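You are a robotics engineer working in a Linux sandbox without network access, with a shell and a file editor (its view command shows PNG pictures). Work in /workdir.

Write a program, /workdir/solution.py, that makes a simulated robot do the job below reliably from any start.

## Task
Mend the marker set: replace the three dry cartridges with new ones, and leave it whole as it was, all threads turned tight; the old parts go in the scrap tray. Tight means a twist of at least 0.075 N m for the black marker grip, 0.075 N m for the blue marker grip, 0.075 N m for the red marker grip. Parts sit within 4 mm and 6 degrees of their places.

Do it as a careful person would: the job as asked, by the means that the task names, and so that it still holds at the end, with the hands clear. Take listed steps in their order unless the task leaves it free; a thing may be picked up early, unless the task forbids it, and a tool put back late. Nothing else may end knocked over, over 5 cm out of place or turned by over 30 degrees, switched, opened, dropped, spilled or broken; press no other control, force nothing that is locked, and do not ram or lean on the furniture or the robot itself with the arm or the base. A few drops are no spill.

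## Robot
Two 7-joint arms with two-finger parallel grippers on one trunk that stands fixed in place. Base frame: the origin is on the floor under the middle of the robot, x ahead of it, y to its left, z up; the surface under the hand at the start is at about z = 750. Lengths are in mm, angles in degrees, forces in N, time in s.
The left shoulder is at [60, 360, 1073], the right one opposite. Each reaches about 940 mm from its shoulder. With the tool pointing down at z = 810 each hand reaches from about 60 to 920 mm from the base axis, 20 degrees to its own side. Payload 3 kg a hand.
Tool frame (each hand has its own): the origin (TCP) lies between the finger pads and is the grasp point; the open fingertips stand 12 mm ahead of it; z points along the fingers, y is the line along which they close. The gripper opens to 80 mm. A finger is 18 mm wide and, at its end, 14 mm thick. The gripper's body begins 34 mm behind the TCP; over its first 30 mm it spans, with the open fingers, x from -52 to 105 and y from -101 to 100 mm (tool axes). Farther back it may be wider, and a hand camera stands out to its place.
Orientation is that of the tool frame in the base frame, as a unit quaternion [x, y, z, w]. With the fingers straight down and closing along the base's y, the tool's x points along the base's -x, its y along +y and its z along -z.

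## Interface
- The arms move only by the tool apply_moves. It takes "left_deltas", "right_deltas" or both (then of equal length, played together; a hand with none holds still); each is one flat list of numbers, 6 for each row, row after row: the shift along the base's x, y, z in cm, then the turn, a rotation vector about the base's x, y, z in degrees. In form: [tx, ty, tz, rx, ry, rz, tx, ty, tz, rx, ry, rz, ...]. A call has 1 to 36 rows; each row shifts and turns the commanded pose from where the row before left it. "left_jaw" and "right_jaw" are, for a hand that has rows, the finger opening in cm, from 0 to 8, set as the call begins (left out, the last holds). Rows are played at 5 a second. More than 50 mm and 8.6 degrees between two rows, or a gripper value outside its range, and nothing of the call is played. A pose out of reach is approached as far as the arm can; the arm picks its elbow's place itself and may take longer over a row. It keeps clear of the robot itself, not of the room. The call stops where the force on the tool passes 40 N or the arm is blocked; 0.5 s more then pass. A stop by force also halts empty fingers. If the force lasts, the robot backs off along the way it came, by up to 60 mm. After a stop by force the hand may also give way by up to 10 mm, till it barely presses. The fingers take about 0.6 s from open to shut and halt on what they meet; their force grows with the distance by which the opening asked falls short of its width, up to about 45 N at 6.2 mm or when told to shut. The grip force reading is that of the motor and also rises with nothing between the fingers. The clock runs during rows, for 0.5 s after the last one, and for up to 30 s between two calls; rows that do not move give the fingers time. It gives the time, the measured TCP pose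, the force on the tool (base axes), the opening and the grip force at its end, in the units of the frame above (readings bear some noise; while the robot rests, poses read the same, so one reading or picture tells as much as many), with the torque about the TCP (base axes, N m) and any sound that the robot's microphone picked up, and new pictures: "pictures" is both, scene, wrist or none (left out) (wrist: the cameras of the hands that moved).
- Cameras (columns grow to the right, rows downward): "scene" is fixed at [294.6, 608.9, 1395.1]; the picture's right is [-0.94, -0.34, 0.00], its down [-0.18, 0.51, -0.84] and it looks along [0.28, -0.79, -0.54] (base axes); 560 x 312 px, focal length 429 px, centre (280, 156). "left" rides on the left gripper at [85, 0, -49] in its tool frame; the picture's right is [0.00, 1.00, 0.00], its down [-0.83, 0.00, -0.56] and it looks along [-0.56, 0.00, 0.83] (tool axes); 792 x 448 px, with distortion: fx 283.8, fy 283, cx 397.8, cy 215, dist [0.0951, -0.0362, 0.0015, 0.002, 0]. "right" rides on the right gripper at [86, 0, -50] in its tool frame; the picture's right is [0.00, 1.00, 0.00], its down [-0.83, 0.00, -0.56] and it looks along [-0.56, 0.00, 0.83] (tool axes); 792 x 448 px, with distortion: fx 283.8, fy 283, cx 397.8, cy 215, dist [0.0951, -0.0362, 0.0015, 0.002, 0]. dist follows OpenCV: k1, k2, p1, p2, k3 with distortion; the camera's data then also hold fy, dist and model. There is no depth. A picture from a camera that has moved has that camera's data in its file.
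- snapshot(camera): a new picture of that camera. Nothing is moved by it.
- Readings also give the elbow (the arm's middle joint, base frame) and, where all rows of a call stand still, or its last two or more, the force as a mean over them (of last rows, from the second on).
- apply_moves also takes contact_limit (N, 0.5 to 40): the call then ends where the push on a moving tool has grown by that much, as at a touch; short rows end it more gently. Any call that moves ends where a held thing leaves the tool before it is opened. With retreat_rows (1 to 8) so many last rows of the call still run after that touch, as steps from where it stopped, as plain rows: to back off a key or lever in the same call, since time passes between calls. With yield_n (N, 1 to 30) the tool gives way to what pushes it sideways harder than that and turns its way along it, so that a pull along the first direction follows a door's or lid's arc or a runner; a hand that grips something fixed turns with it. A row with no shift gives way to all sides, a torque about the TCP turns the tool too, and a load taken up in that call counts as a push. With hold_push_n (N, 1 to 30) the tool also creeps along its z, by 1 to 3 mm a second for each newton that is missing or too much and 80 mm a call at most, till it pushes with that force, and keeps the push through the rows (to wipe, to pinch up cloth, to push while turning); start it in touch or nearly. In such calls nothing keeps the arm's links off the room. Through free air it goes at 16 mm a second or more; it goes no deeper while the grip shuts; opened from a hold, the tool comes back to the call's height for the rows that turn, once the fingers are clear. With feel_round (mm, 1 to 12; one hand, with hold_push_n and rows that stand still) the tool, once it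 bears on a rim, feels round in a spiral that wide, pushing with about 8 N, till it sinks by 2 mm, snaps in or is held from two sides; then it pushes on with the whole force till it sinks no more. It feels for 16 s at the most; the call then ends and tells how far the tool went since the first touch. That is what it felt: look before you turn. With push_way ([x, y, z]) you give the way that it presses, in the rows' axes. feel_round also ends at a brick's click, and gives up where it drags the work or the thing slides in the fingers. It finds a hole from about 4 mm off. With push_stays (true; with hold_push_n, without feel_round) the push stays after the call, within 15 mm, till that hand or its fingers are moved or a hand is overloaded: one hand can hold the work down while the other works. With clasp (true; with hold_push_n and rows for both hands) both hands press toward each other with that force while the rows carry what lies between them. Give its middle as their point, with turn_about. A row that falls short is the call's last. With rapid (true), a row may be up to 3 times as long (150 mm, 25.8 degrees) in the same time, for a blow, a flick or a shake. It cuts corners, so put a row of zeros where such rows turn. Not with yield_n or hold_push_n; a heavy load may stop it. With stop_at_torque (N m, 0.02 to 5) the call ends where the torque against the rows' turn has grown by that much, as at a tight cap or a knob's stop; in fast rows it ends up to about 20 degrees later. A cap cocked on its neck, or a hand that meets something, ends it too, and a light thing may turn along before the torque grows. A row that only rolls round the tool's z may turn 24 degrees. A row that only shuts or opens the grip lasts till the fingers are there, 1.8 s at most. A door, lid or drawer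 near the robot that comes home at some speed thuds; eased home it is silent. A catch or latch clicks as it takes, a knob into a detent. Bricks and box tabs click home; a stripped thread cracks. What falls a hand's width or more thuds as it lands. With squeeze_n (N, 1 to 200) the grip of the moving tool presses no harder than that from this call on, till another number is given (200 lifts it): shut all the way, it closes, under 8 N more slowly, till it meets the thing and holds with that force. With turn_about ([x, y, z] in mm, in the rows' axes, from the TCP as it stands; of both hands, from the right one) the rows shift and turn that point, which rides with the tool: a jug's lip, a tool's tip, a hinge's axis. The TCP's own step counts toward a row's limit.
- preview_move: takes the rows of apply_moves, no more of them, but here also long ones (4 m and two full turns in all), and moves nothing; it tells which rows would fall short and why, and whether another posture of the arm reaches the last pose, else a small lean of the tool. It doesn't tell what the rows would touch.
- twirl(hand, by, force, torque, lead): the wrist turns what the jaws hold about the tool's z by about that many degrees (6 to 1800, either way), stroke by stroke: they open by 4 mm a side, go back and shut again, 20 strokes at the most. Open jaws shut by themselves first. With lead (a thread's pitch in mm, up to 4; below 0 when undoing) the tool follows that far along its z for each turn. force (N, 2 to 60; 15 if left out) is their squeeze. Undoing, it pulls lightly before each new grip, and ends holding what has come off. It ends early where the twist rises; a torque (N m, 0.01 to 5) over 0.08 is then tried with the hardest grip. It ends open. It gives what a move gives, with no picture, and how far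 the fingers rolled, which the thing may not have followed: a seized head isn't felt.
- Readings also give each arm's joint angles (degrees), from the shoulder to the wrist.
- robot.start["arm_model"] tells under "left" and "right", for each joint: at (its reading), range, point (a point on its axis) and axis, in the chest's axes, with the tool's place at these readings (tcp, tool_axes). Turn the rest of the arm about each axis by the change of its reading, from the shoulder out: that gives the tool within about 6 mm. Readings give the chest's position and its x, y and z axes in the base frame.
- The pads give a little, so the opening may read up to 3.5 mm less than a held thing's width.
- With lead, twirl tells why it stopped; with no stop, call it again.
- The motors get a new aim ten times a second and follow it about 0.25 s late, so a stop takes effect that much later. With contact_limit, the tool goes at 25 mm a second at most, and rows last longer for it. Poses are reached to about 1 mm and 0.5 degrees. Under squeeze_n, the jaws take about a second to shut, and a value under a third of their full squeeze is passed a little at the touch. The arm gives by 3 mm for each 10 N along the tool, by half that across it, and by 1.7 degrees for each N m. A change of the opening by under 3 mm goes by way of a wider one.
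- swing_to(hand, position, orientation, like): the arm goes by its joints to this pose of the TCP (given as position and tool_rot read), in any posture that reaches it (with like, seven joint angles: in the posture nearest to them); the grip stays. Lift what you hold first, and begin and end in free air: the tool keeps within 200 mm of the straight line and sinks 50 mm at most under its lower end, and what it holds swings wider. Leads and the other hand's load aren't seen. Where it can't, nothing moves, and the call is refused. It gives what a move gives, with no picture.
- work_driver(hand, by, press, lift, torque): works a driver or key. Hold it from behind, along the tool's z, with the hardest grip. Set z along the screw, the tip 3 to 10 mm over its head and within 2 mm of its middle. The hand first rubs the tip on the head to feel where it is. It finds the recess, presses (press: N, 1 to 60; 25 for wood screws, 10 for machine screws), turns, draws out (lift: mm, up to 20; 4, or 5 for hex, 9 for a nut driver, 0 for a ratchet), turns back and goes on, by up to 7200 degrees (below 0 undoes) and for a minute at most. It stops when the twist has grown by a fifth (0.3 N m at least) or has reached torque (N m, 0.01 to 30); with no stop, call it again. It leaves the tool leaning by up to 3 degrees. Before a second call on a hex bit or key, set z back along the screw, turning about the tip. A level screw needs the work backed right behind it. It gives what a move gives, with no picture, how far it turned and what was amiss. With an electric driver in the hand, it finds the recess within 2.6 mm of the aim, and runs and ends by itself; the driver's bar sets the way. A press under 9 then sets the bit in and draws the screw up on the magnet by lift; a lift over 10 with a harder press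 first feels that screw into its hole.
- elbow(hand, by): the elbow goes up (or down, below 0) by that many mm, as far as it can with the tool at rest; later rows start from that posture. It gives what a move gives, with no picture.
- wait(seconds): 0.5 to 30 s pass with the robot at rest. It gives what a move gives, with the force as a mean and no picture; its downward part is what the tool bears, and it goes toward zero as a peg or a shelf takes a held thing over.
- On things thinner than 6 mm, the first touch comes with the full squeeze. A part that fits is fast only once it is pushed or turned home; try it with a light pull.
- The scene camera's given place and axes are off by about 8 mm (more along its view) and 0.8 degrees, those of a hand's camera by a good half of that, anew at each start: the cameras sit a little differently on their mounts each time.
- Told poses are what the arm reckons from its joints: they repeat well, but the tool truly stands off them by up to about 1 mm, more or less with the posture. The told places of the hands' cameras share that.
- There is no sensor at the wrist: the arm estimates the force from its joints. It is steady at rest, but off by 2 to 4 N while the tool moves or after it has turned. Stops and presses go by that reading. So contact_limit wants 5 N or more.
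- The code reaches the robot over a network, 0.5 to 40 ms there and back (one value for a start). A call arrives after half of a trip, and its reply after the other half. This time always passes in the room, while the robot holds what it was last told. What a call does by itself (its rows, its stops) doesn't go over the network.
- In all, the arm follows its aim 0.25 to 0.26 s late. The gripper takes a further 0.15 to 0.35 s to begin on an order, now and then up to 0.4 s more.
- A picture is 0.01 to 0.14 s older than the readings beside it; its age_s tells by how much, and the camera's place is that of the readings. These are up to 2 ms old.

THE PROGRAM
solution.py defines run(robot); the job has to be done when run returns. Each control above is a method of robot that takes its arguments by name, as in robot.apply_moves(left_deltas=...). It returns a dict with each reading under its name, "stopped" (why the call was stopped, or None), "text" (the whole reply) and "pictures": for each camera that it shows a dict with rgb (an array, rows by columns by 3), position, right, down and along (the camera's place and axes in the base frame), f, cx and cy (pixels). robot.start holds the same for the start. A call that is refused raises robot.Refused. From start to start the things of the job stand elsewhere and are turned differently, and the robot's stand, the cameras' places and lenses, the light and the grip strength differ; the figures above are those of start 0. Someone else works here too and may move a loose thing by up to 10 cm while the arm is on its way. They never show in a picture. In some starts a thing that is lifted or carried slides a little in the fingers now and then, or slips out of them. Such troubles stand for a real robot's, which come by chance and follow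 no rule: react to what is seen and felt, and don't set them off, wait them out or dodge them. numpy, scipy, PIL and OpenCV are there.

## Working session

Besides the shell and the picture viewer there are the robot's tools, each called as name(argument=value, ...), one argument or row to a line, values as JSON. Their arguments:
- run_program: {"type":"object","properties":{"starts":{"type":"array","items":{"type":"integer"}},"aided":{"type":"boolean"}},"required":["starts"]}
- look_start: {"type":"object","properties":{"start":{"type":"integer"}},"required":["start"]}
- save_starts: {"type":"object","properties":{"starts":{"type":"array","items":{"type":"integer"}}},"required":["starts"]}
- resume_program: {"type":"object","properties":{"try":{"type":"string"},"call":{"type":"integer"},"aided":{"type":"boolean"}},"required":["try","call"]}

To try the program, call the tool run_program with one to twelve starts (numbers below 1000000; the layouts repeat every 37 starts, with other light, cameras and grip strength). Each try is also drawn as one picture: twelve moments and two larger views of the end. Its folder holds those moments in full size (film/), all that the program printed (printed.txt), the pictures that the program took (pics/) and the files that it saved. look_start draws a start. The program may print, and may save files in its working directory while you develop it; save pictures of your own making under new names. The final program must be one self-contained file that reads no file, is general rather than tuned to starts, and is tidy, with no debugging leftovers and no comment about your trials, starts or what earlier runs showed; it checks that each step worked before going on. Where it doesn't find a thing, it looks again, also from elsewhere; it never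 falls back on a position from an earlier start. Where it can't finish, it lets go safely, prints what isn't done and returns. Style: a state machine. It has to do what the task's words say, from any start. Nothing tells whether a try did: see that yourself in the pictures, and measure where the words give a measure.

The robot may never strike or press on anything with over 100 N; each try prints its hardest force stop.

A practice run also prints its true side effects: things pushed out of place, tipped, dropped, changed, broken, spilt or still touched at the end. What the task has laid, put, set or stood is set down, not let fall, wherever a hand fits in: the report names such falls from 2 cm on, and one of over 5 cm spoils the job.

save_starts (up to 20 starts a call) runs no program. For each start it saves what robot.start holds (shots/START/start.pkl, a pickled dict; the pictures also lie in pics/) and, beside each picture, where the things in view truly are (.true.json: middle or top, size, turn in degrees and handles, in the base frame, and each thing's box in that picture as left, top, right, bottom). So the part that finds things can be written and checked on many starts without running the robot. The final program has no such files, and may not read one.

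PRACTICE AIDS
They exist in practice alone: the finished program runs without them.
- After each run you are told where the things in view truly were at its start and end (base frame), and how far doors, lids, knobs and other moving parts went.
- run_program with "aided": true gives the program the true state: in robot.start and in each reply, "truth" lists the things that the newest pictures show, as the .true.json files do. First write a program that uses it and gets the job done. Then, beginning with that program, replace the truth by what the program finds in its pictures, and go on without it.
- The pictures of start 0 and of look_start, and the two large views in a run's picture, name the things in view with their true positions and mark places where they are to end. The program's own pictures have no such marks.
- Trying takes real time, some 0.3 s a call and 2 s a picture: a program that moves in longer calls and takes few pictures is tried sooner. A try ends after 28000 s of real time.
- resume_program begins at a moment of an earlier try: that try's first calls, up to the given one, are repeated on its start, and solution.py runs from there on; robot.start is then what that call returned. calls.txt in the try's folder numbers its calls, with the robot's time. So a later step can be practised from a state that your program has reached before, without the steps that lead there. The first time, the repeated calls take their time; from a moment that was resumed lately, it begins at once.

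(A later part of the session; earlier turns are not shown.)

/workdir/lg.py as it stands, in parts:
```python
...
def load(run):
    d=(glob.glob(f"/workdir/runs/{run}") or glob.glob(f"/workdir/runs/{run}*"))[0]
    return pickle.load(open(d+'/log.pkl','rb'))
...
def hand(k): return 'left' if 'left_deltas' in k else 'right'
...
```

```bash
cd /workdir; cat src/55_eyes* src/60_choice*
```

```text
# ------------------------------------------------------------------------------------------------- finding the things

WORK_AREA, WORK_REACH, MOVE_REACH = np.array([620.0, 0.0, TABLE_GUESS]), 420.0, 300.0
WIDE = (16.0, 6.0, 3.0)
ALL_ORDERS = tuple(permutations((-SOCKET_PITCH, 0.0, SOCKET_PITCH)))
NO_MATCH = Match(None, None, 0.0, 0.0)


def round_contrasts(shapes, lowest=0.0):
    """What a stack of round shapes looks like: each one against what is beside it, and against the next one."""
    contrasts, bands = [], []
    for shape in shapes:
        colour, low = shape.colour.replace("grey", "white"), max(shape.low, lowest)
        heights = np.linspace(low, shape.high, 3 + int((shape.high - low) / 25))[1:-1]
        beside = 1.5 * (np.abs(shape.outline).max() + 2.0) * heading(np.arange(0, 360, 90))
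        contrasts += [(colour, z * UP, z * UP + side) for z in heights for side in beside]
        bands.append((colour, heights * UP[:, None]))
    for (lower, below), (upper, above) in zip(bands, bands[1:]):
        contrasts += [(lower, below[:, -1], above[:, 0]), (upper, above[:, 0], below[:, -1])] * 3
    return contrasts


def flat_contrasts(half, height, colour):
    """What the top of a box looks like: just inside its sides against just outside."""
    contrasts = []
    for out, along in (((1, 0), (0, 1)), ((-1, 0), (0, 1)), ((0, 1), (1, 0)), ((0, -1), (1, 0))):
        for share in (-0.7, -0.25, 0.25, 0.7):
            point = np.append(half * (out + share * np.array(along)), height)
            contrasts.append((colour, point - 7.0 * np.append(out, 0), point + 9.0 * np.append(out, 0)))
    return contrasts


def best_match(matches):
    return max(matches, key=lambda match: match.support, default=NO_MATCH)


def is_good(match, support=0.42, count=25.0):
    return match.support > support and match.count > count


def median_of(layers):
    """The median over the first axis, without NaNs; NaN where there is no value."""
    return np.ma.median(np.ma.masked_invalid(layers), axis=0).filled(np.nan)


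class Eyes:
    """Keeps the bench up to date from pictures.  To see is to look at the known place, to search is to look round."""

    def __init__(self, bench):
        self.bench = bench

    def spot(self, match):
        return Spot(at_height(match.place.p, self.bench.table), bearing(match.place.axes[:, 0]))

    def fit_flat(self, views, shapes, spot, others=(), slack=1.0, reaches=(12.0, 3.0)):
        def arrange(change):
            return Place(spot.p + change[:3], turned(spot.yaw + change[3])), [view.camera for view in views]

        return fit(views, shapes, arrange, (4.0, 4.0, slack, 2.0), others, reaches)

    def fit_stick(self, views, stick, place, spread=(4.0, 4.0, 0.7, 5.0, 1.0)):
        """An upright stick may shift; one that lies may also turn, and rest with one end on something."""
        lying, others = place.axes[2, 2] < 0.95, self.bench.bodies(skip=stick)
        middle, level = to_world(place, stick.length / 2 * UP), unit(np.cross(UP, place.axes[:, 2]))

        def arrange(change):
            axes = rotation(change[3] * UP + change[4] * level) @ place.axes if lying else place.axes
            return Place(middle + change[:3] - stick.length / 2 * axes[:, 2], axes), [view.camera for view in views]

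        return fit(views, stick.shapes, arrange, spread[:5 if lying else 3], others)

    # ---- the holder with the markers, and the table

    def holder_in(self, view, orders):
        """The best match of the holder, with the markers' sockets, that agrees with a red and a blue marker."""
        bench, found, matches = self.bench, [], []
        area = (bench.holder.p, MOVE_REACH) if bench.holder else (WORK_AREA, WORK_REACH)
        for marker in bench.markers[:2]:
            barrel, _, *above = marker.shapes()
            shapes = [barrel] + above[:2] * (marker.grip.place == "barrel")
            found.append(scan([view], round_contrasts(shapes, HOLDER_TOP), *area, [np.eye(3)]))
        for (_, red), (_, blue) in product(*found):
            yaw = wrap(bearing(blue.p - red.p) - 90.0, 180.0)
            left = heading(yaw + 90.0)
            for sockets in orders:
                if abs((blue.p - red.p) @ left - (sockets[1] - sockets[0])) < 10.0:
                    spot = Spot((red.p + blue.p - (sockets[0] + sockets[1]) * left) / 2, yaw)
                    matches.append((self.fit_flat([view], bench.holder_shapes(sockets), spot, slack=10.0, reaches=WIDE), sockets))
        return max((pair for pair in matches if is_good(pair[0], 0.45, 60.0)), key=lambda pair: pair[0].support, default=None)

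    def search_holder(self, views, orders=ALL_ORDERS):
        """Gives the views that agree on the order of the markers, each with the holder's place as it shows there."""
        found = [(view, *pair) for view in views if (pair := self.holder_in(view, orders))]
        if not found:
            return []
        order = max(orders, key=lambda o: sum(match.support for _, match, sockets in found if sockets == o))
        found = [(view, match) for view, match, sockets in found if sockets == order]
        for marker, socket in zip(self.bench.markers, order):
            marker.socket = socket
        self.set_holder(best_match(match for _, match in found))
        return found

    def set_holder(self, match):
        self.bench.holder = self.spot(match)
        self.bench.settle_sticks()

    def calibrate(self, arm, views):
        """Learns how the hand's camera sits, and the table's height, from views of the holder from several sides."""
        bench, found = self.bench, self.search_holder(views)
        if len(found) < 2:
            return False
        yaw, spread = bench.holder.yaw, np.array([8.0, 8.0, 3.0, 4.0, 4.0, 9.0])
        terms = np.vstack([np.hstack([np.eye(3), -view.told.axes]) for view, _ in found])
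        gaps = np.concatenate([match.place.p - bench.holder.p for _, match in found])
        rough = np.linalg.solve(terms.T @ terms + np.diag(spread ** -2), terms.T @ gaps)

        def error(change):
            return np.append(rough[3:] + change[3:6], change[6:9])

        def arrange(change):
            return Place(bench.holder.p + rough[:3] + change[:3], turned(yaw + change[9])), [v.mounted(error(change)) for v in views]

        match = fit(views, bench.holder_shapes(), arrange, (*spread, 0.6, 0.6, 0.6, 3.0), reaches=WIDE)
        if not is_good(match, 0.65):
            return False
        arm.camera_error, bench.table = error(match.change), match.place.p[2]
        self.set_holder(match)
        return True

    def see_holder(self, views):
        bench = self.bench
        match = self.fit_flat(views, bench.holder_shapes(), bench.holder, bench.bodies(skip=bench.holder))
        if is_good(match, 0.45, 100.0):
            self.set_holder(match)
        return is_good(match, 0.45, 100.0)

    def map_table(self, views):
        """Marks as bare where the table looks, in most views, as it does round the holder."""
        bench, line = self.bench, np.arange(-MOVE_REACH, MOVE_REACH, MAP_STEP)
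        points = bench.by_holder(0.0, 0.0) + np.stack([*np.meshgrid(line, line, indexing="ij"), np.zeros((len(line),) * 2)], -1)
        ring = np.abs(gap_to(points, bench.holder_block()) - 20.0) < 10.0
        layers, bodies = [], bench.bodies()
        for view in views:
            colours = np.log(view.colours(points) + 5.0)
            colours[ring] = np.where(hidden(bodies, view.camera.p, points[ring])[:, None], np.nan, colours[ring])
            layers.append(colours - median_of(colours[ring]))
        look = cv2.blur(np.nan_to_num(median_of(layers), nan=9.0), (3, 3))
        bare = ((np.abs(look[..., 0] - look[..., 2]) < 0.1) & (np.abs(look.mean(-1)) < 0.6)).astype(np.uint8)
        bare = cv2.medianBlur(bare, 5)
        _, patches = cv2.connectedComponents(bare)
        table = patches == np.argmax(np.bincount(patches[ring], bare[ring]))
        room = cv2.distanceTransform(np.pad(table[1:-1, 1:-1], 1).astype(np.uint8), cv2.DIST_L2, 5)
        bench.table_map = TableMap(points[0, 0], MAP_STEP * room)

    def shows_cartridge(self, view, marker):
        """Whether the white body of a dry cartridge shows over the barrel's mouth."""
        foot = at_height(view.tool.p, self.bench.table)
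        front = unit(at_height(view.camera.p - foot, 0.0))

        def whiteness(radius, heights):
            points = [foot + radius * front + side * np.cross(UP, front) + z * UP for z in heights for side in (-2, 0, 2)]
            return np.median(likeness(view.colours(np.array(points)), "white"))

        return whiteness(INK_BODY, MOUTH + np.array([3, 4, 5])) - whiteness(BARREL_RADIUS, (50, 56, 62)) > 1.0

    # ---- the tray and the block of new cartridges

    def search_flat(self, views, shapes, contrasts, others):
        turns = [turned(yaw) for yaw in np.arange(-90.0, 90.0, 10.0)]
        guesses = scan(views, contrasts, self.bench.by_holder(60.0, 0.0), MOVE_REACH, turns, most=6)
        matches = [Match(place, None, 0.0, 0.0) for _, place in guesses]
        for _ in range(3):
            matches = [self.fit_flat(views, shapes, self.spot(match), others, reaches=WIDE) for match in matches]
        return best_match(matches)

    def carry_along(self, place, old, new):
        """Moves the sticks in this place as their tray or block has moved."""
        turn = turned(wrap(new.yaw - old.yaw, 180.0))
        for stick in self.bench.sticks:
            if stick.place == place:
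                stick.foot, stick.axis = new.p + turn @ (stick.foot - old.p), turn @ stick.axis

    def see_tray(self, views, search=False):
        bench = self.bench
        match = self.fit_flat(views, TRAY_SHAPES, bench.tray, bench.bodies()) if bench.tray else NO_MATCH
        if search and not is_good(match, 0.62):
            match = self.search_flat(views, TRAY_SHAPES, flat_contrasts(TRAY_HALF, TRAY_RIM, "white"), bench.bodies())
        if is_good(match, 0.62):
            self.carry_along("tray", bench.tray or self.spot(match), self.spot(match))
            bench.tray = self.spot(match)
        return is_good(match, 0.62)

    def see_block(self, views, search=False):
        bench = self.bench
        others = bench.bodies(skip=bench.ink_block)
        match = self.fit_flat(views, BLOCK_SHAPES, bench.ink_block, others) if bench.ink_block else NO_MATCH
        if search and not is_good(match, 0.5):
            match = best_match([match, self.search_flat(views, BLOCK_SHAPES, flat_contrasts(BLOCK_HALF, BLOCK_TOP, "wood"), others)])
        if is_good(match, 0.35):
            self.carry_along("block", bench.ink_block or self.spot(match), self.spot(match))
            bench.ink_block = self.spot(match)
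        return is_good(match, 0.35)

    # ---- grips and cartridges

    def is_free(self, stick, match):
        """Whether no other stick is known to be where the match puts this one."""
        own = to_world(match.place, np.linspace(0.15, 0.85, 8)[:, None] * stick.length * UP)
        for other in self.bench.sticks:
            if other is not stick and other.place not in ("hand", "lost") and (other.kind == "grip") == (stick.kind == "grip"):
                along = np.clip((own - other.foot) @ other.axis, 0.0, other.length)
                if np.median(np.linalg.norm(own - other.foot - along[:, None] * other.axis, axis=1)) < 1.3 * stick.radius:
                    return False
        return True

    def best_guess(self, views, stick, guesses):
        """Colours and outline both count."""
        fits = [(score, self.fit_stick(views, stick, place)) for score, place in guesses]
        fits = [(score + match.support, match) for score, match in fits if self.is_free(stick, match)]
        return max(fits, key=lambda pair: pair[0], default=(0.0, NO_MATCH))[1]

    def search_upright(self, views, stick, middle, reach, lowest=0.0):
        return self.best_guess(views, stick, scan(views, round_contrasts(stick.shapes, lowest), middle, reach, [np.eye(3)]))

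    def search_lying(self, views, stick, middle, reach, allowed=None):
        half = stick.length / 2 * UP
        contrasts = [(colour, a - half, b - half) for colour, a, b in round_contrasts(stick.shapes)]
        turns = [leaning(way) for way in heading(np.arange(0.0, 360.0, 8.0))]
        guesses = scan(views, contrasts, middle + stick.radius * UP, reach, turns, allowed, most=30)
        return self.best_guess(views, stick, [(score, place._replace(p=to_world(place, -half))) for score, place in guesses])

    def search_in_block(self, views, stick):
        return self.search_upright(views, stick, self.bench.ink_block.p + INK_FOOT * UP, 65.0, BLOCK_TOP - INK_FOOT)

    def search_in_tray(self, views, stick):
        tray = self.bench.tray
        inside = Block(*tray, TRAY_HALF, 0.0, np.inf)

        def allowed(points, axes):
            return np.max([gap_to(points + way * stick.length / 2 * axes[:, 2], inside) for way in (1, -1)], 0) < -TRAY_WALL - 1.5

        return self.search_lying(views, stick, tray.p + TRAY_FLOOR * UP, 55.0, allowed)

    def note(self, stick, match, place):
        if is_good(match):
            stick.foot, stick.axis, stick.place = match.place.p, match.place.axes[:, 2], place
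        return is_good(match)

    def see_scrap(self, views):
        """Finds all cartridges in the tray anew, since one rolls against another; gives those that show."""
        laid = [stick for stick in self.bench.sticks if stick.place == "tray"]
        for stick in laid:
            stick.place = "lost"
        shown = [stick for stick in laid if self.note(stick, self.search_in_tray(views, stick), "tray")]
        for stick in laid:
            stick.place = "tray"
        return shown

    def see_stick(self, views, stick):
        """Refreshes the place of the stick, and of what it stands in; False if it is not there."""
        if stick.place == "barrel" and self.see_holder(views) and stick.kind == "dry":
            return True
        if stick.place == "block" and not self.see_block(views):
            return False
        if stick.place == "tray":
            return self.see_tray(views) and stick in self.see_scrap(views)
        return self.note(stick, self.fit_stick(views, stick, stick.body().place), stick.place)

    def search_stick(self, views, stick):
        """Looks for a loose stick wherever it may have got to."""
        bench = self.bench
        found = [(self.search_lying(views, stick, bench.by_holder(40.0, 0.0), MOVE_REACH), "table")]
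        if stick.kind == "grip":
            found.append((self.search_upright(views, stick, bench.by_holder(40.0, 0.0), MOVE_REACH), "table"))
        return self.note(stick, *max(found, key=lambda pair: pair[0].support))

    def search_all(self, views):
        """Finds anew whatever is not where it was; gives the names of the things that do not show."""
        bench, missing = self.bench, []
        order = tuple(marker.socket for marker in bench.markers)
        if not (self.see_holder(views) or self.search_holder(views, [order]) and self.see_holder(views)):
            missing.append("holder")
        if not self.see_tray(views, search=True):
            missing.append("scrap tray")
        block_shows = self.see_block(views, search=True)
        for stick in bench.sticks:
            if stick.place == "lost" or stick.place in ("block", "table") and not self.see_stick(views, stick):
                stick.place = "lost"
                in_block = stick.kind == "new" and block_shows and self.note(stick, self.search_in_block(views, stick), "block")
                if not (in_block or self.search_stick(views, stick)):
                    missing.append(stick.name)
        return missing

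    # ---- what a hand holds

    def fit_held(self, view, stick, hold):
        """The stick can shift along the pads and turn between them.  Blur may make it look thicker or thinner."""
        def arrange(change):
            turn, swell = view.tool.axes @ rotation((change[4], change[3], 0.0)), 1.0 + change[5] / stick.radius
            return Place(view.tool.p + turn @ (hold.foot + change[:3]), leaning(turn @ hold.axis) * (swell, swell, 1.0)), [view.camera]

        return fit([view], stick.shapes, arrange, (1.2, 0.5, 3.0, 3.0, 0.7, 0.25), reaches=(8.0, 3.0))

    def see_held(self, view, stick, hold):
        """How the stick sits in the fingers.  A hold far from the expected one has to fit clearly better."""
        best = first = self.fit_held(view, stick, hold)
        if first.support < 0.8:
            for slide, turn in product((0, -4, 4, -8, 8, 12, 16), (0, -5, 5, -10, 10, -17, 17)):
                axes = rotation((0.0, turn, 0.0))
                match = self.fit_held(view, stick, Hold(axes @ (hold.foot - slide * hold.axis), axes @ hold.axis))
                shown = min(1.0, match.count / (0.8 * first.count + 1.0))
                best = best_match([best, match._replace(support=match.support * shown - 0.08 - 0.005 * (abs(slide) + abs(turn) / 2))])
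        if not is_good(best, 0.3):
            return hold
        return Hold(to_local(view.tool, best.place.p), best.place.axes[:, 2] @ view.tool.axes)


# ------------------------------------------------------------------------------------------- choosing poses and routes

YAWS = np.arange(-100.0, 241.0, 10.0)
GRIP_OPENING, INK_OPENING, LET_GO_OPENING = 33.0, 27.0, 20.0
HALF_STROKE, SHOW_HEIGHT = 130.0, 128.0
Choice = namedtuple("Choice", "cost arm pose")


def held_at(stick, angle):
    """The hold of a stick that is upright when the hand's tilt equals the angle."""
    axis = -np.array([np.sin(np.radians(angle)), 0.0, np.cos(np.radians(angle))])
    return Hold(-stick.hold * axis, axis)


def angle_of(hold):
    return np.degrees(np.arctan2(-hold.axis[0], -hold.axis[2]))


def pose_for(hold, foot, yaw, lean=0.0):
    """The pose that brings the held stick's foot there, its top leaning away from the camera's side by lean."""
    tilt = angle_of(hold) - lean + np.zeros_like(yaw)
    return Pose(foot - tool_axes(yaw, tilt) @ hold.foot, yaw, tilt)


def stick_skin(stick, hold):
    across = np.cross(hold.axis, (0.0, 1.0, 0.0))
    ring = [stick.radius * (c * across + s * np.array([0.0, 1.0, 0.0])) for c, s, _ in heading(np.arange(0, 360, 45))]
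    return np.array([hold.foot + along * hold.axis + r for along in np.linspace(0, stick.length, 9) for r in ring])


def best_of(choices):
    return min(choices, key=lambda choice: choice.cost)


class Planner:
    """Picks the hand and the pose for each step: within easy reach and clear of everything else."""

    def __init__(self, bench, arms):
        self.bench, self.arms, self.refused = bench, arms, []

    def cheapest(self, arm, poses, opening, blocks, lift, extra=0.0, floor=0.0):
        """The best of these poses for a hand that comes down on it from lift above."""
        cost = np.maximum(arm.strain(poses), arm.strain(raised(poses, lift))) + extra
        for choice in self.refused:
            alike = (np.abs(poses.yaw - choice.pose.yaw) < 12.0) & (np.abs(poses.tilt - choice.pose.tilt) < 5.0)
            cost += 4 * HOPELESS * (choice.arm is arm) * alike * (np.linalg.norm(poses.p - choice.pose.p, axis=-1) < 30.0)
        near = np.flatnonzero(cost < HOPELESS)
        if len(near):
            gap = arm.clearance(Pose(*(v[near] for v in poses)), hand_skin(opening), blocks, self.bench.table + floor)
            cost[near] += excess(12, gap, 4) + excess(4, gap, 0.25)
        best = np.argmin(cost)
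        return Choice(cost[best], arm, Pose(*(v[best] for v in poses)))

    def grasp(self, arm, stick, angle):
        """The best way for this arm to grip the stick at this angle."""
        grip = stick.kind == "grip"
        blocks = self.bench.blocks(skip=[stick], trim=8.0 * grip)
        p = stick.foot + stick.hold * stick.axis
        yaw = arm.side * YAWS
        poses = Pose(np.tile(p, (len(yaw), 1)), yaw, np.full(len(yaw), float(angle)))
        return self.cheapest(arm, poses, GRIP_OPENING if grip else INK_OPENING, blocks, 100.0)

    def seating(self, arm, marker, stick, hold):
        """The best pose that puts the held stick into or onto its marker."""
        grip = stick.kind == "grip"
        poses = pose_for(hold, self.bench.seat(marker, stick), arm.side * YAWS)
        blocks = self.bench.blocks(skip=[stick] + [marker.new, marker.dry] * grip, trim=8.0 * grip)
        return self.cheapest(arm, poses, GRIP_OPENING if grip else LET_GO_OPENING, blocks, 50.0 if grip else 100.0)

    def screwing(self, arm, marker):
        """The upright pose in the middle of the wrist's range, over the marker."""
        p = marker.grip.foot + GRIP_HOLD * UP
        pose = Pose(p, bearing(p - arm.shoulder) + 45.0 * arm.side, 0.0)
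        cost = float(arm.strain(raised(pose, 60.0))) + np.linalg.norm(p - arm.shoulder) / 1000
        return Choice(cost + 4 * HOPELESS * any(choice.arm is arm for choice in self.refused), arm, pose)

    def showing(self, arm, pose, hold):
        """A pose like this one, above everything, from which the held stick's foot shows against the holder's top."""
        bench, axes = self.bench, tool_axes(*pose[1:])
        to_eye = axes @ (arm.eye - hold.foot - 8.0 * hold.axis)
        ahead, left = grid(np.arange(-20, 13, 8), np.arange(-77, 78, 7))
        patch = np.array([(x, y, 0.0) for x in (-12, 0, 12) for y in (-12, 0, 12)])
        bodies, options = bench.bodies(), []
        for spot in bench.by_holder(0.0, 0.0, HOLDER_TOP) + np.stack([ahead, left, 0 * left], -1) @ turned(bench.holder.yaw).T:
            eye = spot + to_eye * (1 + (SHOW_HEIGHT - HOLDER_TOP) / to_eye[2])
            option = pose._replace(p=eye - axes @ arm.eye)
            flaws = hidden(bodies, eye, spot + patch).sum() + np.sum(gap_to(spot + patch - UP, bench.holder_block()) > 0)
            options.append((flaws + np.linalg.norm((option.p - pose.p)[:2]) / 100 + arm.strain(option) / 5, option))
        return min(options, key=lambda option: option[0])[1]

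    def parking(self, arm, marker, hold):
        """The best place to stand the grip: on bare table, if possible just before its marker."""
        bench = self.bench
        ahead, left = grid(np.arange(-100, 121, 4), np.arange(-240, 241, 8))
        feet = bench.by_holder(0.0, 0.0) + np.stack([ahead, left, 0 * left], -1) @ turned(bench.holder.yaw).T
        extra = np.hypot((ahead + 60) / 8, (left - 1.4 * marker.socket) / 30) + excess(24, bench.bare_round(feet), 2)
        for block in bench.blocks(skip=[marker.grip]):
            extra += excess(55 if block.radius == GRIP_RADIUS else 26, gap_to(feet, block), 3)
        spot, yaw = grid(np.argsort(extra)[:150], np.arange(-30, 31, 15) + bench.holder.yaw)
        return self.cheapest(arm, pose_for(hold, feet[spot.astype(int)], yaw), GRIP_OPENING,
                             bench.blocks(skip=[marker.grip], trim=8.0), 120.0, extra[spot.astype(int)])

    def scrapping(self, arm, stick, hold):
        """The best pose that lays the held cartridge in the tray, its foot on the floor and its top a little above."""
        tray, way = self.bench.tray, np.sign(angle_of(hold))
        turn, slope, lane = grid(np.arange(-360, 361, 15), (14, 18, 22, 30, 45), np.arange(-27, 28, 9))
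        yaw = wrap(tray.yaw, 180.0) + turn
        along, across = np.abs(heading(turn)[:, :2]).T
        room = np.array(TRAY_HALF) - TRAY_WALL - 5.0
        fits = ((INK_LENGTH / 2 * along + INK_RADIUS * across < room[0])
                & (np.abs(lane) + INK_LENGTH / 2 * across + INK_RADIUS * along < room[1]))
        yaw, slope, lane = yaw[fits], slope[fits], lane[fits]
        middle = at_height(tray.p, self.bench.table + TRAY_FLOOR + INK_RADIUS) + lane[:, None] * heading(tray.yaw + 90.0)
        half = way * heading(yaw) * INK_LENGTH / 2
        extra = ((slope - 14) / 5) ** 2 + ((27 - np.abs(lane)) / 27) ** 2
        for other in self.bench.sticks:
            if other.place == "tray":
                gaps = [gap_to(middle + share * half, other.block()) for share in np.linspace(-1, 1, 7)]
                extra += excess(14, np.maximum(np.min(gaps, axis=0), 0), 2.5)
        poses = pose_for(hold, middle - half + 1.5 * UP, yaw, way * (90.0 - slope))
        return self.cheapest(arm, poses, LET_GO_OPENING, self.bench.blocks(skip=[stick]), 110.0, extra)

    def fetching(self, stick, angles, setting_down):
        """The best grasp, counting what it then costs to set the stick down."""
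        choices = []
        for arm in self.arms:
            for angle, extra in angles:
                grasp = self.grasp(arm, stick, angle)
                if grasp.cost < HOPELESS:
                    grasp = grasp._replace(cost=grasp.cost + extra + setting_down(arm, held_at(stick, angle)).cost)
                choices.append(grasp)
        return best_of(choices)

    def routes(self, arm, goal, skin):
        """Ways to the goal, best first: up, across above everything, and down."""
        here, blocks, found = arm.aim, self.bench.blocks() if self.bench.holder else [], []
        inward = unit(at_height(arm.shoulder - (here.p + goal.p) / 2, 0.0))
        for pull, straighten in ((0, False), (70, False), (0, True), (70, True), (150, True)):
            for height in self.bench.table + np.arange(130.0, 400.0, 15.0):
                first = here._replace(p=at_height(here.p, max(here.p[2], height)))
                last = goal._replace(p=at_height(goal.p, max(goal.p[2], height)))
                if straighten:
                    via = [Pose(end.p + pull * inward, end.yaw, 0.0) for end in (first, last)]
                else:
                    via = [raised(between(first, last, 0.5), 0.0)._replace(p=(first.p + last.p) / 2 + pull * inward)]
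                crossing = stacked([first] + steps_along(first, via + [last], 20.0))
                if arm.clearance(crossing, skin, blocks, self.bench.table + INK_FOOT + INK_LENGTH).min() > 12.0:
                    path = [first, *via, last, goal]
                    poses = steps_along(here, path)
                    found.append((arm.strain(stacked(poses)).max() + 0.15 * len(poses), path))
                    break
        return [path for _, path in sorted(found, key=lambda route: route[0])]
```

```bash
cd /workdir; cat src/70_job* src/dev_log.py
```

```text
# ------------------------------------------------------------------------------------------------------------- the job

LIGHT_SQUEEZE, TWIRL_SQUEEZE, INK_SQUEEZE, GRIP_SQUEEZE, FIRM_SQUEEZE = 7.0, 20.0, 22.0, 22.0, 40.0
TWIST_ASKED, BARREL_PLAY = 1.7 * TWIST_NEEDED, 3.5
SCRAP_ANGLES = ((-70, 0.0), (-62, 0.0), (-54, 0.5), (-46, 1.0), (25, 1.0), (32, 0.5), (40, 0.0), (48, 0.0))
INK_ANGLES = tuple((angle, (angle / 25) ** 2) for angle in range(0, 46, 5))
# Poses to look from, for the right hand: ahead of, left of and above the holder, then yaw and tilt.
CLOSE_VIEWS = ((-75, -30, 185, 0, 30), (-25, -75, 190, -25, 0), (-30, -20, 190, 85, 0), (-55, -45, 190, 185, 0))
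WIDE_VIEWS = ((-40, 70, 250, -15, 0), (-40, -90, 250, -15, 0), (20, -70, 230, 70, 0))
OTHER_VIEWS = ((-10, 120, 220, -50, 0), (-70, 0, 280, 0, 10), (0, -180, 230, 30, 0), (0, -20, 230, 130, 0))
MOST_SETBACKS = 8


class State(Enum):
    SURVEY, CHOOSE, UNSCREW, PARK, PULL, SCRAP, FETCH, INSERT, PICK, FIT, TIGHTEN, RECOVER, INSPECT, GIVE_UP, END = range(15)


class Job:
    """The state machine: each state is a method that gives the next state, or raises Stuck."""

    def __init__(self, robot):
        self.robot = robot
        self.arms = [Arm(robot, name) for name in SIDE]
        self.bench = Bench()
        self.eyes = Eyes(self.bench)
        self.plan = Planner(self.bench, self.arms)
        self.arm, self.surveyed = self.arms[0], False
        self.marker = self.stick = self.hold = None

    def run(self):
        state, setbacks = State.SURVEY, 0
        while state is not State.END:
            try:
                state = getattr(self, state.name.lower())()
            except (Stuck, self.robot.Refused) as trouble:
                print(f"{state.name.lower()}: {trouble}")
                setbacks += 1
                state = State.END if state is State.GIVE_UP else State.GIVE_UP if setbacks > MOST_SETBACKS else State.RECOVER
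        self.report()

    # ---- moves that all states share

    def use(self, arm):
        """Makes this the working arm, with the other one out of the way."""
        for other in self.arms:
            if other is not arm and np.linalg.norm(other.pose.p - other.home.p) > 20:
                self.arm = other
                self.travel(other.home)
        self.arm = arm or self.arm

    def check_load(self):
        if self.hold is not None and self.arm.width < 2 * self.stick.radius - 5.0:
            self.stick.place, self.hold = "lost", None
            raise Stuck(f"the {self.stick.name} has slipped out of the fingers")

    def move(self, *path, **options):
        arrived = self.arm.move(*path, **options)
        self.check_load()
        return arrived

    def feel(self, goal, **options):
        arrived = self.arm.feel(goal, **options)
        self.check_load()
        return arrived

    def try_travel(self, goal, onward=()):
        """Goes to the goal above everything, if the arm can get there and further along the onward path."""
        arm = self.arm
        skin = hand_skin(max(arm.width, GRIP_OPENING))
        if self.hold is not None:
            skin = np.vstack([skin, stick_skin(self.stick, self.hold)])
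        elif abs(arm.aim.tilt) < 1.0:
            arm.raise_elbow()
        for _ in range(3):
            path = next((route for route in self.plan.routes(arm, goal, skin) if arm.can_follow([*route, *onward])), None)
            if path is None:
                break
            arrived = self.move(*path)
            arm.note_drift()
            if arrived and np.linalg.norm(arm.pose.p - goal.p) < 6.0:
                return True
        return False

    def travel(self, goal):
        if not self.try_travel(goal):
            raise Stuck(f"the {self.arm.name} hand finds no way to {np.round(goal.p)}")

    def above(self, pose, by):
        return pose._replace(p=at_height(pose.p, max(pose.p[2] + by, self.bench.table + 135.0)))

    def approach(self, choose, height, purpose, aside=None):
        """Goes above the best pose that an arm can really reach, or aside of that, and gives the pose."""
        self.plan.refused = []
        for _ in range(10):
            choice = choose()
            if choice.cost > 3 * HOPELESS:
                break
            self.use(choice.arm)
            hover = self.above(choice.pose, height)
            if self.try_travel(aside(choice.pose) if aside else hover, [hover, choice.pose]):
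                return choice.pose
            self.plan.refused.append(choice)
        raise Stuck(f"no hand can reach a pose to {purpose}")

    def held_place(self):
        arm = self.arm
        return arm.pose.p + arm.axes @ self.hold.foot, arm.axes @ self.hold.axis

    def look(self, at_load=False):
        """A view from where the hand is; at_load also measures how its load sits."""
        view = self.arm.look()
        self.check_load()
        if self.hold is not None:
            if at_load:
                self.hold = self.eyes.see_held(view, self.stick, self.hold)
            self.stick.foot, self.stick.axis = self.held_place()
            view.load = [self.stick.body()]
        return view

    def look_from(self, stations):
        arm, views = self.arm, []
        for ahead, left, up, yaw, tilt in stations:
            offset = (ahead, arm.side * left, up)
            if self.try_travel(Pose(self.bench.by_holder(*offset) if self.bench.holder else WORK_AREA + offset, arm.side * yaw, tilt)):
                views.append(self.look())
        return views

    def find(self, stick):
        if not self.eyes.see_stick([self.look()], stick):
            raise Stuck(f"the {stick.name} is not where it should be")

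    def find_holder(self, view):
        """True if the holder is in its place, False if it has shifted a little."""
        before = self.bench.holder
        if not self.eyes.see_holder([view]):
            raise Stuck("the holder is not where it was")
        return np.linalg.norm(self.bench.holder.p - before.p) < 6.0

    def take(self, stick, choose, squeeze):
        """Grips the stick, after a look from just above it; plans anew if it has been moved."""
        grip = stick.kind == "grip"
        opening = GRIP_OPENING if grip else INK_OPENING
        for _ in range(3):
            expected = stick.foot + stick.hold * stick.axis
            grasp = self.approach(choose, 58.0 if grip else 45.0, f"grip the {stick.name}")
            hover = self.arm.aim
            if abs(opening - self.arm.width) > 3.0:
                self.arm.open(opening)
            self.find(stick)
            shift = stick.foot + stick.hold * stick.axis - expected
            if np.linalg.norm(shift) > 6.0:
                continue
            grasp = grasp._replace(p=grasp.p + shift)
            self.move(raised(grasp, 50.0 if grip else 28.0))
            if self.feel(grasp, shift=10.0):
                self.arm.shut(squeeze)
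                if abs(self.arm.width - 2 * stick.radius + 0.8) < 2.8:
                    self.stick, self.hold = stick, held_at(stick, grasp.tilt)
                    return
                self.arm.open(opening)
            self.move(hover)
        raise Stuck(f"the {stick.name} cannot be gripped")

    def let_go(self, opening, place):
        self.stick.foot, self.stick.axis = self.held_place()
        self.stick.place, self.hold = place, None
        self.arm.open(opening)

    # ---- the states

    def survey(self):
        """Finds the markers, learns how each hand's camera sits, and finds the cartridges and the tray."""
        views = [View(self.robot.start["pictures"][arm.name], arm) for arm in self.arms]
        if not self.eyes.search_holder(views if self.bench.holder is None else self.look_from(WIDE_VIEWS)):
            if not self.eyes.search_holder(self.look_from(OTHER_VIEWS)):
                raise Stuck("the markers are not to be seen")
        for arm in self.arms:
            self.use(arm)
            close = self.look_from(CLOSE_VIEWS)
            if not self.eyes.calibrate(arm, close):
                raise Stuck("the views of the holder do not agree")
            views += close
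        for view in views:
            view.remount()
        missing = self.eyes.search_all(views)
        self.eyes.map_table(views)
        self.surveyed = True
        return State.RECOVER if missing else State.CHOOSE

    def choose(self):
        """All grips come off first, so that the hands have room; they go back on last."""
        if self.hold is not None:
            onward = State.FIT if self.marker.new.place == "barrel" else State.PARK
            return {"grip": onward, "dry": State.SCRAP, "new": State.INSERT}[self.stick.kind]
        steps = ((State.UNSCREW, lambda m: m.grip.place == "barrel" and m.new.place != "barrel"),
                 (State.PULL, lambda m: m.dry.place != "tray"),
                 (State.FETCH, lambda m: m.new.place != "barrel"),
                 (State.TIGHTEN, lambda m: m.grip.place == "barrel" and not m.tight),
                 (State.PICK, lambda m: m.grip.place != "barrel"))
        for state, is_due in steps:
            for self.marker in self.bench.markers[::-1]:
                if is_due(self.marker):
                    return state
        return State.INSPECT

    def screw_pose(self, way):
        """The start of a stroke: way is 1 to undo the grip and -1 to tighten it."""
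        choice = best_of(self.plan.screwing(arm, self.marker) for arm in self.arms)
        return choice._replace(pose=choice.pose._replace(yaw=choice.pose.yaw - way * HALF_STROKE))

    def screw(self, first, way, count):
        """One more full stroke after count of them; the hand follows the thread."""
        arm = self.arm
        start, end = (raised(first, way * THREAD_PITCH * min(n * 2 * HALF_STROKE, THREAD_TURN) / 360) for n in (count, count + 1))
        if count:
            arm.open(GRIP_OPENING)
            arm.move(start)
            arm.shut(GRIP_SQUEEZE)
        if abs(arm.width - 2 * GRIP_RADIUS) > 4.0 or not arm.move(end._replace(yaw=start.yaw + 2 * way * HALF_STROKE)):
            raise Stuck(f"the {self.marker.grip.name} cannot be turned")

    def unscrew(self):
        grip = self.marker.grip
        self.take(grip, lambda: self.screw_pose(1), FIRM_SQUEEZE)
        first = self.arm.aim
        for count in range(7):
            self.hold = None
            self.screw(first, 1, count)
            if (count + 1) * 2 * HALF_STROKE > THREAD_TURN:
                self.hold, end = held_at(grip, 0.0), self.arm.aim
                self.move(raised(end, 18.0), shift=9.0)
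                if self.eyes.shows_cartridge(self.look(), self.marker):
                    grip.place = "hand"
                    self.move(raised(end, 38.0), shift=10.0)
                    return State.CHOOSE
                self.feel(end)
        self.hold = None
        raise Stuck(f"the {grip.name} does not come off")

    def park(self):
        arm, grip = self.arm, self.stick
        pose = self.approach(lambda: self.plan.parking(arm, self.marker, self.hold), 0.0, f"stand the {grip.name} down")
        foot = pose.p + tool_axes(*pose[1:]) @ self.hold.foot
        if not self.find_holder(self.look(at_load=True)):
            return State.PARK
        pose = pose_for(self.hold, foot, pose.yaw)
        self.move(raised(pose, 14.0))
        if self.feel(raised(pose, -5.0), shift=4.0):
            raise Stuck(f"there is no table under the {grip.name}")
        self.let_go(GRIP_OPENING, "table")
        self.move(self.above(pose, 0.0))
        self.find(grip)
        return State.CHOOSE

    def pull(self):
        dry = self.marker.dry
        self.take(dry, lambda: self.plan.fetching(dry, SCRAP_ANGLES, lambda arm, hold: self.plan.scrapping(arm, dry, hold)),
                  INK_SQUEEZE)
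        dry.place = "hand"
        self.move(raised(self.arm.aim, MOUTH - BORE_FLOOR + 15.0), shift=15.0)
        return State.CHOOSE

    def scrap(self):
        arm, dry, expected = self.arm, self.stick, self.bench.tray
        self.approach(lambda: self.plan.scrapping(arm, dry, self.hold), 120.0, f"lay the {dry.name} down")
        if not self.eyes.see_tray([self.look()]):
            raise Stuck("the tray is not where it was")
        if np.linalg.norm(self.bench.tray.p - expected.p) > 10.0:
            return State.SCRAP
        pose = self.plan.scrapping(arm, dry, self.hold).pose
        self.travel(self.above(pose, 120.0))
        self.move(raised(pose, 30.0))
        self.feel(raised(pose, -3.0))
        self.let_go(LET_GO_OPENING, "tray")
        self.move(self.above(pose, 120.0))
        self.find(dry)
        return State.CHOOSE

    def fetch(self):
        marker, new = self.marker, self.marker.new
        self.take(new, lambda: self.plan.fetching(new, INK_ANGLES, lambda arm, hold: self.plan.seating(arm, marker, new, hold)),
                  INK_SQUEEZE)
        new.place = "hand"
        self.move(raised(self.arm.aim, 45.0), shift=15.0)
        return State.CHOOSE

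    def insert(self):
        arm, marker, new = self.arm, self.marker, self.stick
        depth = MOUTH - BORE_FLOOR
        yaw = self.approach(lambda: self.plan.seating(arm, marker, new, self.hold), depth + 38.0, f"put the {new.name} in",
                            aside=lambda pose: self.plan.showing(arm, pose, self.hold)).yaw
        if not self.find_holder(self.look(at_load=True)):
            return State.INSERT
        for ahead in (0.0, 3.0, -3.0):
            pose = pose_for(self.hold, self.bench.seat(marker, new) + ahead * heading(yaw), yaw)
            self.move(at_level(pose, arm.aim), raised(pose, depth + 8.0))
            if self.feel(raised(pose, depth - 12.0), shift=3.0) and self.feel(raised(pose, 2.0), shift=10.0):
                self.let_go(LET_GO_OPENING, "barrel")
                self.move(self.above(pose, 45.0))
                self.find(new)
                return State.CHOOSE
            self.move(raised(pose, depth + 10.0))
        self.move(raised(pose, depth + 38.0))
        raise Stuck(f"the {new.name} does not go into its barrel")

    def pick(self):
        marker, grip = self.marker, self.marker.grip
        self.take(grip, lambda: self.plan.fetching(grip, ((0, 0.0),), lambda arm, hold: self.plan.seating(arm, marker, grip, hold)),
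                  GRIP_SQUEEZE)
        grip.place = "hand"
        return State.CHOOSE

    def fit(self):
        arm, marker, grip = self.arm, self.marker, self.stick
        yaw = self.approach(lambda: self.plan.seating(arm, marker, grip, self.hold), 51.0, f"put the {grip.name} on").yaw
        if not self.find_holder(self.look(at_load=True)):
            return State.FIT
        for ahead in (0.0, 2.5, -2.5):
            pose = pose_for(self.hold, self.bench.seat(marker, grip) + ahead * heading(yaw), yaw)
            self.move(raised(pose, 34.0))
            self.feel(raised(pose, -4.0), shift=4.0)
            if arm.pose.p[2] - pose.p[2] < 1.5:
                self.let_go(GRIP_OPENING, "barrel")
                self.move(raised(pose, 58.0))
                self.bench.settle_sticks()
                return State.CHOOSE
            self.move(raised(arm.aim, 34.0 + pose.p[2] - arm.aim.p[2]))
        raise Stuck(f"the {grip.name} does not go onto its barrel")

    def tighten(self):
        marker, grip = self.marker, self.marker.grip
        self.take(grip, lambda: self.screw_pose(-1), GRIP_SQUEEZE)
        arm, first, self.hold = self.arm, self.arm.aim, None
        for count in range(3):
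            self.screw(first, -1, count)
        arm.open(GRIP_OPENING)
        arm.move(arm.aim._replace(yaw=first.yaw - HALF_STROKE))
        if not any(arm.twirl(TWIRL_SQUEEZE, TWIST_ASKED) for _ in range(4)):
            raise Stuck(f"the {grip.name} does not get tight")
        marker.tight = True
        arm.shut(LIGHT_SQUEEZE)
        arm.move(arm.aim._replace(yaw=arm.aim.yaw + BARREL_PLAY))
        arm.open(GRIP_OPENING)
        self.move(raised(arm.aim, 60.0))
        self.bench.settle_sticks()
        self.find(grip)
        return State.CHOOSE

    def recover(self):
        """Rises clear, looks round, and finds whatever has been moved or lost."""
        self.rise()
        if not self.surveyed:
            return State.SURVEY
        views = self.look_from(WIDE_VIEWS)
        if self.eyes.search_all(views):
            missing = self.eyes.search_all(views + self.look_from(OTHER_VIEWS))
            if missing:
                raise Stuck(f"not to be seen: {', '.join(missing)}")
        return State.CHOOSE

    def rise(self):
        arm = self.arm
        if self.hold is None and arm.width < GRIP_OPENING - 3.0:
            arm.open(GRIP_OPENING)
        self.move(raised(arm.aim, max(self.bench.table + 190.0 - arm.aim.p[2], 0.0)), shift=15.0)

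    def inspect(self):
        self.look_from(CLOSE_VIEWS[:1])
        self.use(None)
        return State.END

    def give_up(self):
        self.rise()
        self.use(None)
        return State.END

    def report(self):
        for marker in self.bench.markers:
            undone = [text for text, done in (("its dry cartridge is not in the tray", marker.dry.place == "tray"),
                                              ("it has no new cartridge", marker.new.place == "barrel"),
                                              ("its grip is not screwed back tight", marker.tight)) if not done]
            print(f"{marker.colour} marker: {', '.join(undone) or 'mended'}")


def run(robot):
    Job(robot).run()


import pickle as _pickle, time as _time, traceback as _tb, sys as _sys
np.set_printoptions(precision=1, suppress=True, linewidth=200)


class _Rec:
    def __init__(self, robot):
        self._r, self.start, self.Refused, self.log, self.n = robot, robot.start, robot.Refused, [], 0
        self.t, self.seen = 0, {}
        self.log.append(("start", {}, self._pack(robot.start), "", 0))

    def _pack(self, o):
        o = dict(o)
        if o.get("pictures"):
            o["pictures"] = {k: dict(p, rgb=cv2.imencode(".png", p["rgb"])[1]) for k, p in o["pictures"].items()}
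        return o

    def __getattr__(self, name):
        def call(**k):
            t0 = _time.time()
            o = getattr(self._r, name)(**k)
            o["real"] = _time.time() - t0
            self.n += 1
            f, tags = _sys._getframe(1), []
            while f is not None:
                if isinstance(f.f_locals.get("self"), Job):
                    tags.append(f.f_code.co_name)
                    job = f.f_locals["self"]
                f = f.f_back
            tag = "/".join(t for t in tags[::-1] if t not in ("run", "g"))
            if tags and job.marker is not None:
                tag = job.marker.colour + ":" + tag
            self.log.append((name, k, self._pack(o), tag, self.n))
            self.t = o.get("t", self.t)
            if o.get("pictures"):
                for th in o.get("truth") or []:
                    if th["name"] in ("scrap tray", "refill holder", "cartridge holder") and "centre" in th:
                        was = self.seen.setdefault(th["name"], th)
                        if np.linalg.norm(np.subtract(was["centre"], th["centre"])) > 3.5:
                            print(f"  #{self.n} {tag} MOVED {th['name']} {was['centre']} {was['yaw']} -> {th['centre']} {th['yaw']}")
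                            self.seen[th["name"]] = th
            extra = [l for l in o["text"].split("\n") if not l.startswith(("left", "right", "chest", "t:", "stopped", "every row"))]
            if name == "preview_move":
                if "every row" not in o["text"]:
                    print("P", end="")
            elif name != "elbow" and (o.get("stopped") or extra) and not any(w in str(o.get("stopped")) for w in ("changed by as much", "rose to the torque")):
                h = k.get("hand") or ("left" if "left_deltas" in k else "right")
                st = str(o.get("stopped") or "").replace("the force on the tool changed by as much as was asked; the commanded pose now lies on the row's line, as far along as the tool got", "TOUCH")
                print(f"  #{self.n} t={o.get('t')} {tag} {st[:160]} {extra or ''} p={o.get(h + '_position')} w={o.get(h + '_grip_width')}")
            return o
        return call


_run = run
_REC = []
for _s in State:
    if hasattr(Job, _s.name.lower()) and _s.name != "CHOOSE":
        def _wrap(f, name):
            def g(self):
                print(f"{name[:4]}.{self.marker.colour[:3] if self.marker else ''}#{_REC[0].n}", end=" ")
                return f(self)
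            g.__name__ = f.__name__
            return g
        setattr(Job, _s.name.lower(), _wrap(getattr(Job, _s.name.lower()), _s.name))


_LOW = {}


def _watch(name):
    f = getattr(Eyes, name)
    def g(self, *a, **k):
        m = f(self, *a, **k)
        what = next((x.name for x in a if isinstance(x, Stick)), None) or {id(TRAY_SHAPES): "tray", id(BLOCK_SHAPES): "block"}.get(id(a[1]), "holder")
        _FITS.append((_REC[0].n, name, what, len(a[0]) if isinstance(a[0], list) else 1, round(m.support, 2), round(m.count), np.round(m.change, 1), m.place.p, m.place.axes[:, 2]))
        return m
    setattr(Eyes, name, g)


_FITS = []
for _n in ("fit_flat", "fit_stick"):
    _watch(_n)
_see_held = Eyes.see_held


def _sh(self, view, stick, hold):
    new = _see_held(self, view, stick, hold)
    d = (new.foot - hold.foot) @ tool_axes(0.0, angle_of(hold)).T
    _FITS.append((_REC[0].n, "held", stick.name, 1, 0, 0, np.round(d, 1), new.foot, new.axis))
    if np.linalg.norm(d) > 3.2 or new is hold:
        print(f"[held {stick.name} #{_REC[0].n} {np.round(d, 1)} turn {angle_of(new) - angle_of(hold):.1f}]", end=" ")
    return new


Eyes.see_held = _sh


def run(robot):
    rec = _Rec(robot)
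    _REC[:] = [rec]
    t0 = _time.time()
    try:
        _run(rec)
    except Exception:
        print(_tb.format_exc()[-900:])
        try:
            rec.apply_moves(right_deltas=[0] * 12, left_deltas=[0] * 12, pictures="both")
        except Exception as e:
            print(e)
    print(f"calls {rec.n} robot time {rec.t} real {_time.time() - t0:.0f} cpu {_time.process_time():.0f}")
    _pickle.dump(rec.log, open("log.pkl", "wb"))
    _pickle.dump(_FITS, open("fits.pkl", "wb"))
```

```bash
cd /workdir; ls runs | head -100 | tr '\n' ' '; echo; ls runs/$(ls runs | tail -1); grep -il "slip" runs/*/printed.txt; grep -h -i -o ".\{60\}MOVED.\{120\}" runs/*/printed.txt | head; cat lg.py fl.py sh.py
```

```text
003_start0 004_start0 005_start0 006_start0 007_start0 008_start0 009_start0 010_start0 011_start0 012_start1 012_start19 012_start2 012_start6 013_start0 013_start12 013_start19 013_start3 013_start6 013_start7 014_start1 014_start10 014_start11 014_start12 014_start13 014_start2 014_start3 014_start4 014_start5 014_start7 014_start8 014_start9 015_start0 015_start1 015_start2 015_start3 016_start14 016_start15 016_start16 016_start17 016_start18 016_start19 016_start20 016_start21 016_start22 016_start23 016_start24 016_start25 
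calls.txt
film
film.png
fits.pkl
log.pkl
pics
printed.txt
solution.py
runs/016_start18/printed.txt
import pickle,glob,sys,cv2,numpy as np
def load(run):
    d=(glob.glob(f"/workdir/runs/{run}") or glob.glob(f"/workdir/runs/{run}*"))[0]
    return pickle.load(open(d+'/log.pkl','rb'))
def pic(o,h):
    p=dict(o['pictures'][h]); p['rgb']=cv2.imdecode(p['rgb'],1); return p
def hand(k): return 'left' if 'left_deltas' in k else 'right'
if __name__=='__main__':
    L=load(sys.argv[1]); a,b=int(sys.argv[2]),int(sys.argv[3]); h='right'
    for name,k,o,tag,n in L[a:b+1]:
        if name=='preview_move': continue
        if name=='apply_moves': h=hand(k)
        r=np.array(k.get(h+'_deltas',[0]*6)).reshape(-1,6)
        opt={x.replace(h+'_',''):v for x,v in k.items() if 'deltas' not in x}
        print(n,tag.replace('g/',''),f"t={o['t']}",h[0],len(r),(r.sum(0)*[10,10,10,1,1,1]).round(1).tolist(),opt,o[h+'_position'],'F',o[h+'_wrist_force'],'M',o[h+'_moment'],'w',o[h+'_grip_width'],o[h+'_grip_force'],'j7',o[h+'_joint angles'][6],'STOP' if o['stopped'] else '')
import pickle,sys,glob,numpy as np
np.set_printoptions(precision=1,suppress=True,linewidth=200)
F=pickle.load(open(glob.glob(f'runs/{sys.argv[1]}')[0]+'/fits.pkl','rb')); a,b=int(sys.argv[2]),int(sys.argv[3])
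for f in F:
    if a<=f[0]<=b and (len(sys.argv)<5 or f[3]>=int(sys.argv[4])): print(*f[:6],f[6],f[7],np.round(f[8],2))
"""python3 sh.py RUN pattern [RUN pattern ...]  -> v/a.png; pattern = regex on 'n tag' or comma list of call numbers"""
import sys,os,re
from lg import *
crop=os.environ.get('CROP'); Z=float(os.environ.get('Z',1)); NC=int(os.environ.get('NC',2)); G=float(os.environ.get('G',1))
T=[]
for run,pat in zip(sys.argv[1::2],sys.argv[2::2]):
    for name,k,o,tag,n in load(run):
        if not o.get('pictures'): continue
        if (str(n) in pat.split(',')) if pat[0].isdigit() else re.search(pat,tag):
            for h in o['pictures']:
                if h=='scene' and not os.environ.get('SCENE'): continue
                im=pic(o,h)['rgb'][:,:,::-1]
                im=cv2.rotate(im,cv2.ROTATE_180) if h!='scene' else cv2.resize(im,(792,448))
                if crop:
                    x0,y0,x1,y1=map(int,crop.split(',')); im=im[y0:y1,x0:x1]
                im=cv2.resize(im,None,fx=Z,fy=Z,interpolation=cv2.INTER_CUBIC if Z>1 else cv2.INTER_AREA)
                if G!=1: im=(255*(im/255.)**G).astype(np.uint8)
                cv2.putText(im,f'{run[-7:]} {n} {h[0]} {tag[:22]}',(3,14),0,.45,(0,255,255),1); T.append(im)
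print(len(T))
while len(T)%NC: T.append(T[0]*0)
cv2.imwrite('v/a.png',np.vstack([np.hstack(T[i:i+NC]) for i in range(0,len(T),NC)]))
```

```bash
cd /workdir; cat runs/016_start18/printed.txt | cut -c1-1500; python3 - <<'E'
import sys
sys.argv=['x']
from lg import *
L=load('016_start18')
for name,k,o,tag,n in L:
    if 'blue:fetch' in tag and name!='preview_move':
        h=hand(k); r=np.array(k.get(h+'_deltas',[0]*6)).reshape(-1,6)
        print(n,tag,o['t'],len(r),(r.sum(0)*[10,10,10,1,1,1]).round(1).tolist(),o[h+'_position'],o[h+'_grip_width'],o['stopped'])
E
```

```text
SURV.#0 UNSC.bla#29 PARK.bla#49 UNSC.blu#59 PARK.blu#80 UNSC.red#90 PARK.red#108 PULL.bla#118 SCRA.bla#126 PULL.blu#136 SCRA.blu#144 PULL.red#154 SCRA.red#162 FETC.bla#172 INSE.bla#183 FETC.blu#192   #200 t=345.3 blue:fetch/move stopped in row 3 (left hand): the held thing left the tool; the commanded pose is now the measured one  p=[828.9, 139.6, 886.7] w=0.0
fetch: the new blue cartridge has slipped out of the fingers
RECO.blu#200 FETC.blu#211 INSE.blu#219 FETC.red#228 INSE.red#236 PICK.bla#245 FIT.bla#252 TIGH.bla#261 PICK.blu#284 FIT.blu#293 TIGH.blu#302 PICK.red#325 FIT.red#331 TIGH.red#340 INSP.red#363 red marker: mended
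blue marker: mended
black marker: mended
calls 368 robot time 626.1 real 794 cpu 64
194 blue:fetch/take/approach/try_travel/move 337.1 8 [99.1, 87.0, -3.0, 6.5, 6.6, 30.1] [827.2, 140.3, 886.4] 20.4 None
195 blue:fetch/take 338.4 1 [0.1, -0.4, 0.0, 0.1, -0.1, -0.0] [827.1, 140.2, 886.4] 27.3 None
196 blue:fetch/take/find/look 339.1 1 [0.0, 0.0, 0.0, 0.0, 0.0, 0.0] [827.1, 140.2, 886.4] 27.3 None
197 blue:fetch/take/move 340.0 1 [1.3, -0.3, -17.1, 0.1, -0.1, -0.0] [828.9, 139.4, 869.4] 27.3 None
198 blue:fetch/take/feel 341.6 3 [0.0, 0.0, -28.0, 0.0, 0.0, 0.0] [829.0, 139.4, 841.9] 27.3 None
199 blue:fetch/take 343.4 2 [0.0, 0.0, 0.0, 0.0, 0.0, 0.0] [829.0, 139.4, 841.8] 11.3 None
200 blue:fetch/move 345.3 3 [0.0, 0.0, 45.0, 0.0, 0.0, 0.0] [828.9, 139.6, 886.7] 0.0 stopped in row 3 (left hand): the held thing left the tool; the commanded pose is now the measured one
213 blue:fetch/take/approach/try_travel/move 361.5 8 [80.5, 76.9, -93.5, -3.8, -3.1, 40.1] [828.6, 141.1, 885.5] 33.0 None
214 blue:fetch/take 362.7 1 [0.2, -0.5, 0.3, 0.2, 0.0, -0.0] [829.2, 140.7, 885.6] 26.9 None
215 blue:fetch/take/find/look 363.4 1 [0.0, 0.0, 0.0, 0.0, 0.0, 0.0] [829.3, 140.6, 885.7] 26.9 None
216 blue:fetch/take/move 364.2 1 [0.2, -1.1, -17.0, 0.2, 0.1, -0.0] [829.0, 139.2, 869.3] 26.9 None
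217 blue:fetch/take/feel 365.9 3 [0.0, 0.0, -28.0, 0.0, 0.0, 0.0] [829.0, 138.7, 841.4] 26.9 None
218 blue:fetch/take 367.4 2 [0.0, 0.0, 0.0, 0.0, 0.0, 0.0] [828.9, 138.6, 841.4] 11.2 None
219 blue:fetch/move 368.6 3 [0.0, 0.0, 45.0, 0.0, 0.0, 0.0] [829.1, 138.9, 886.7] 11.2 None
```

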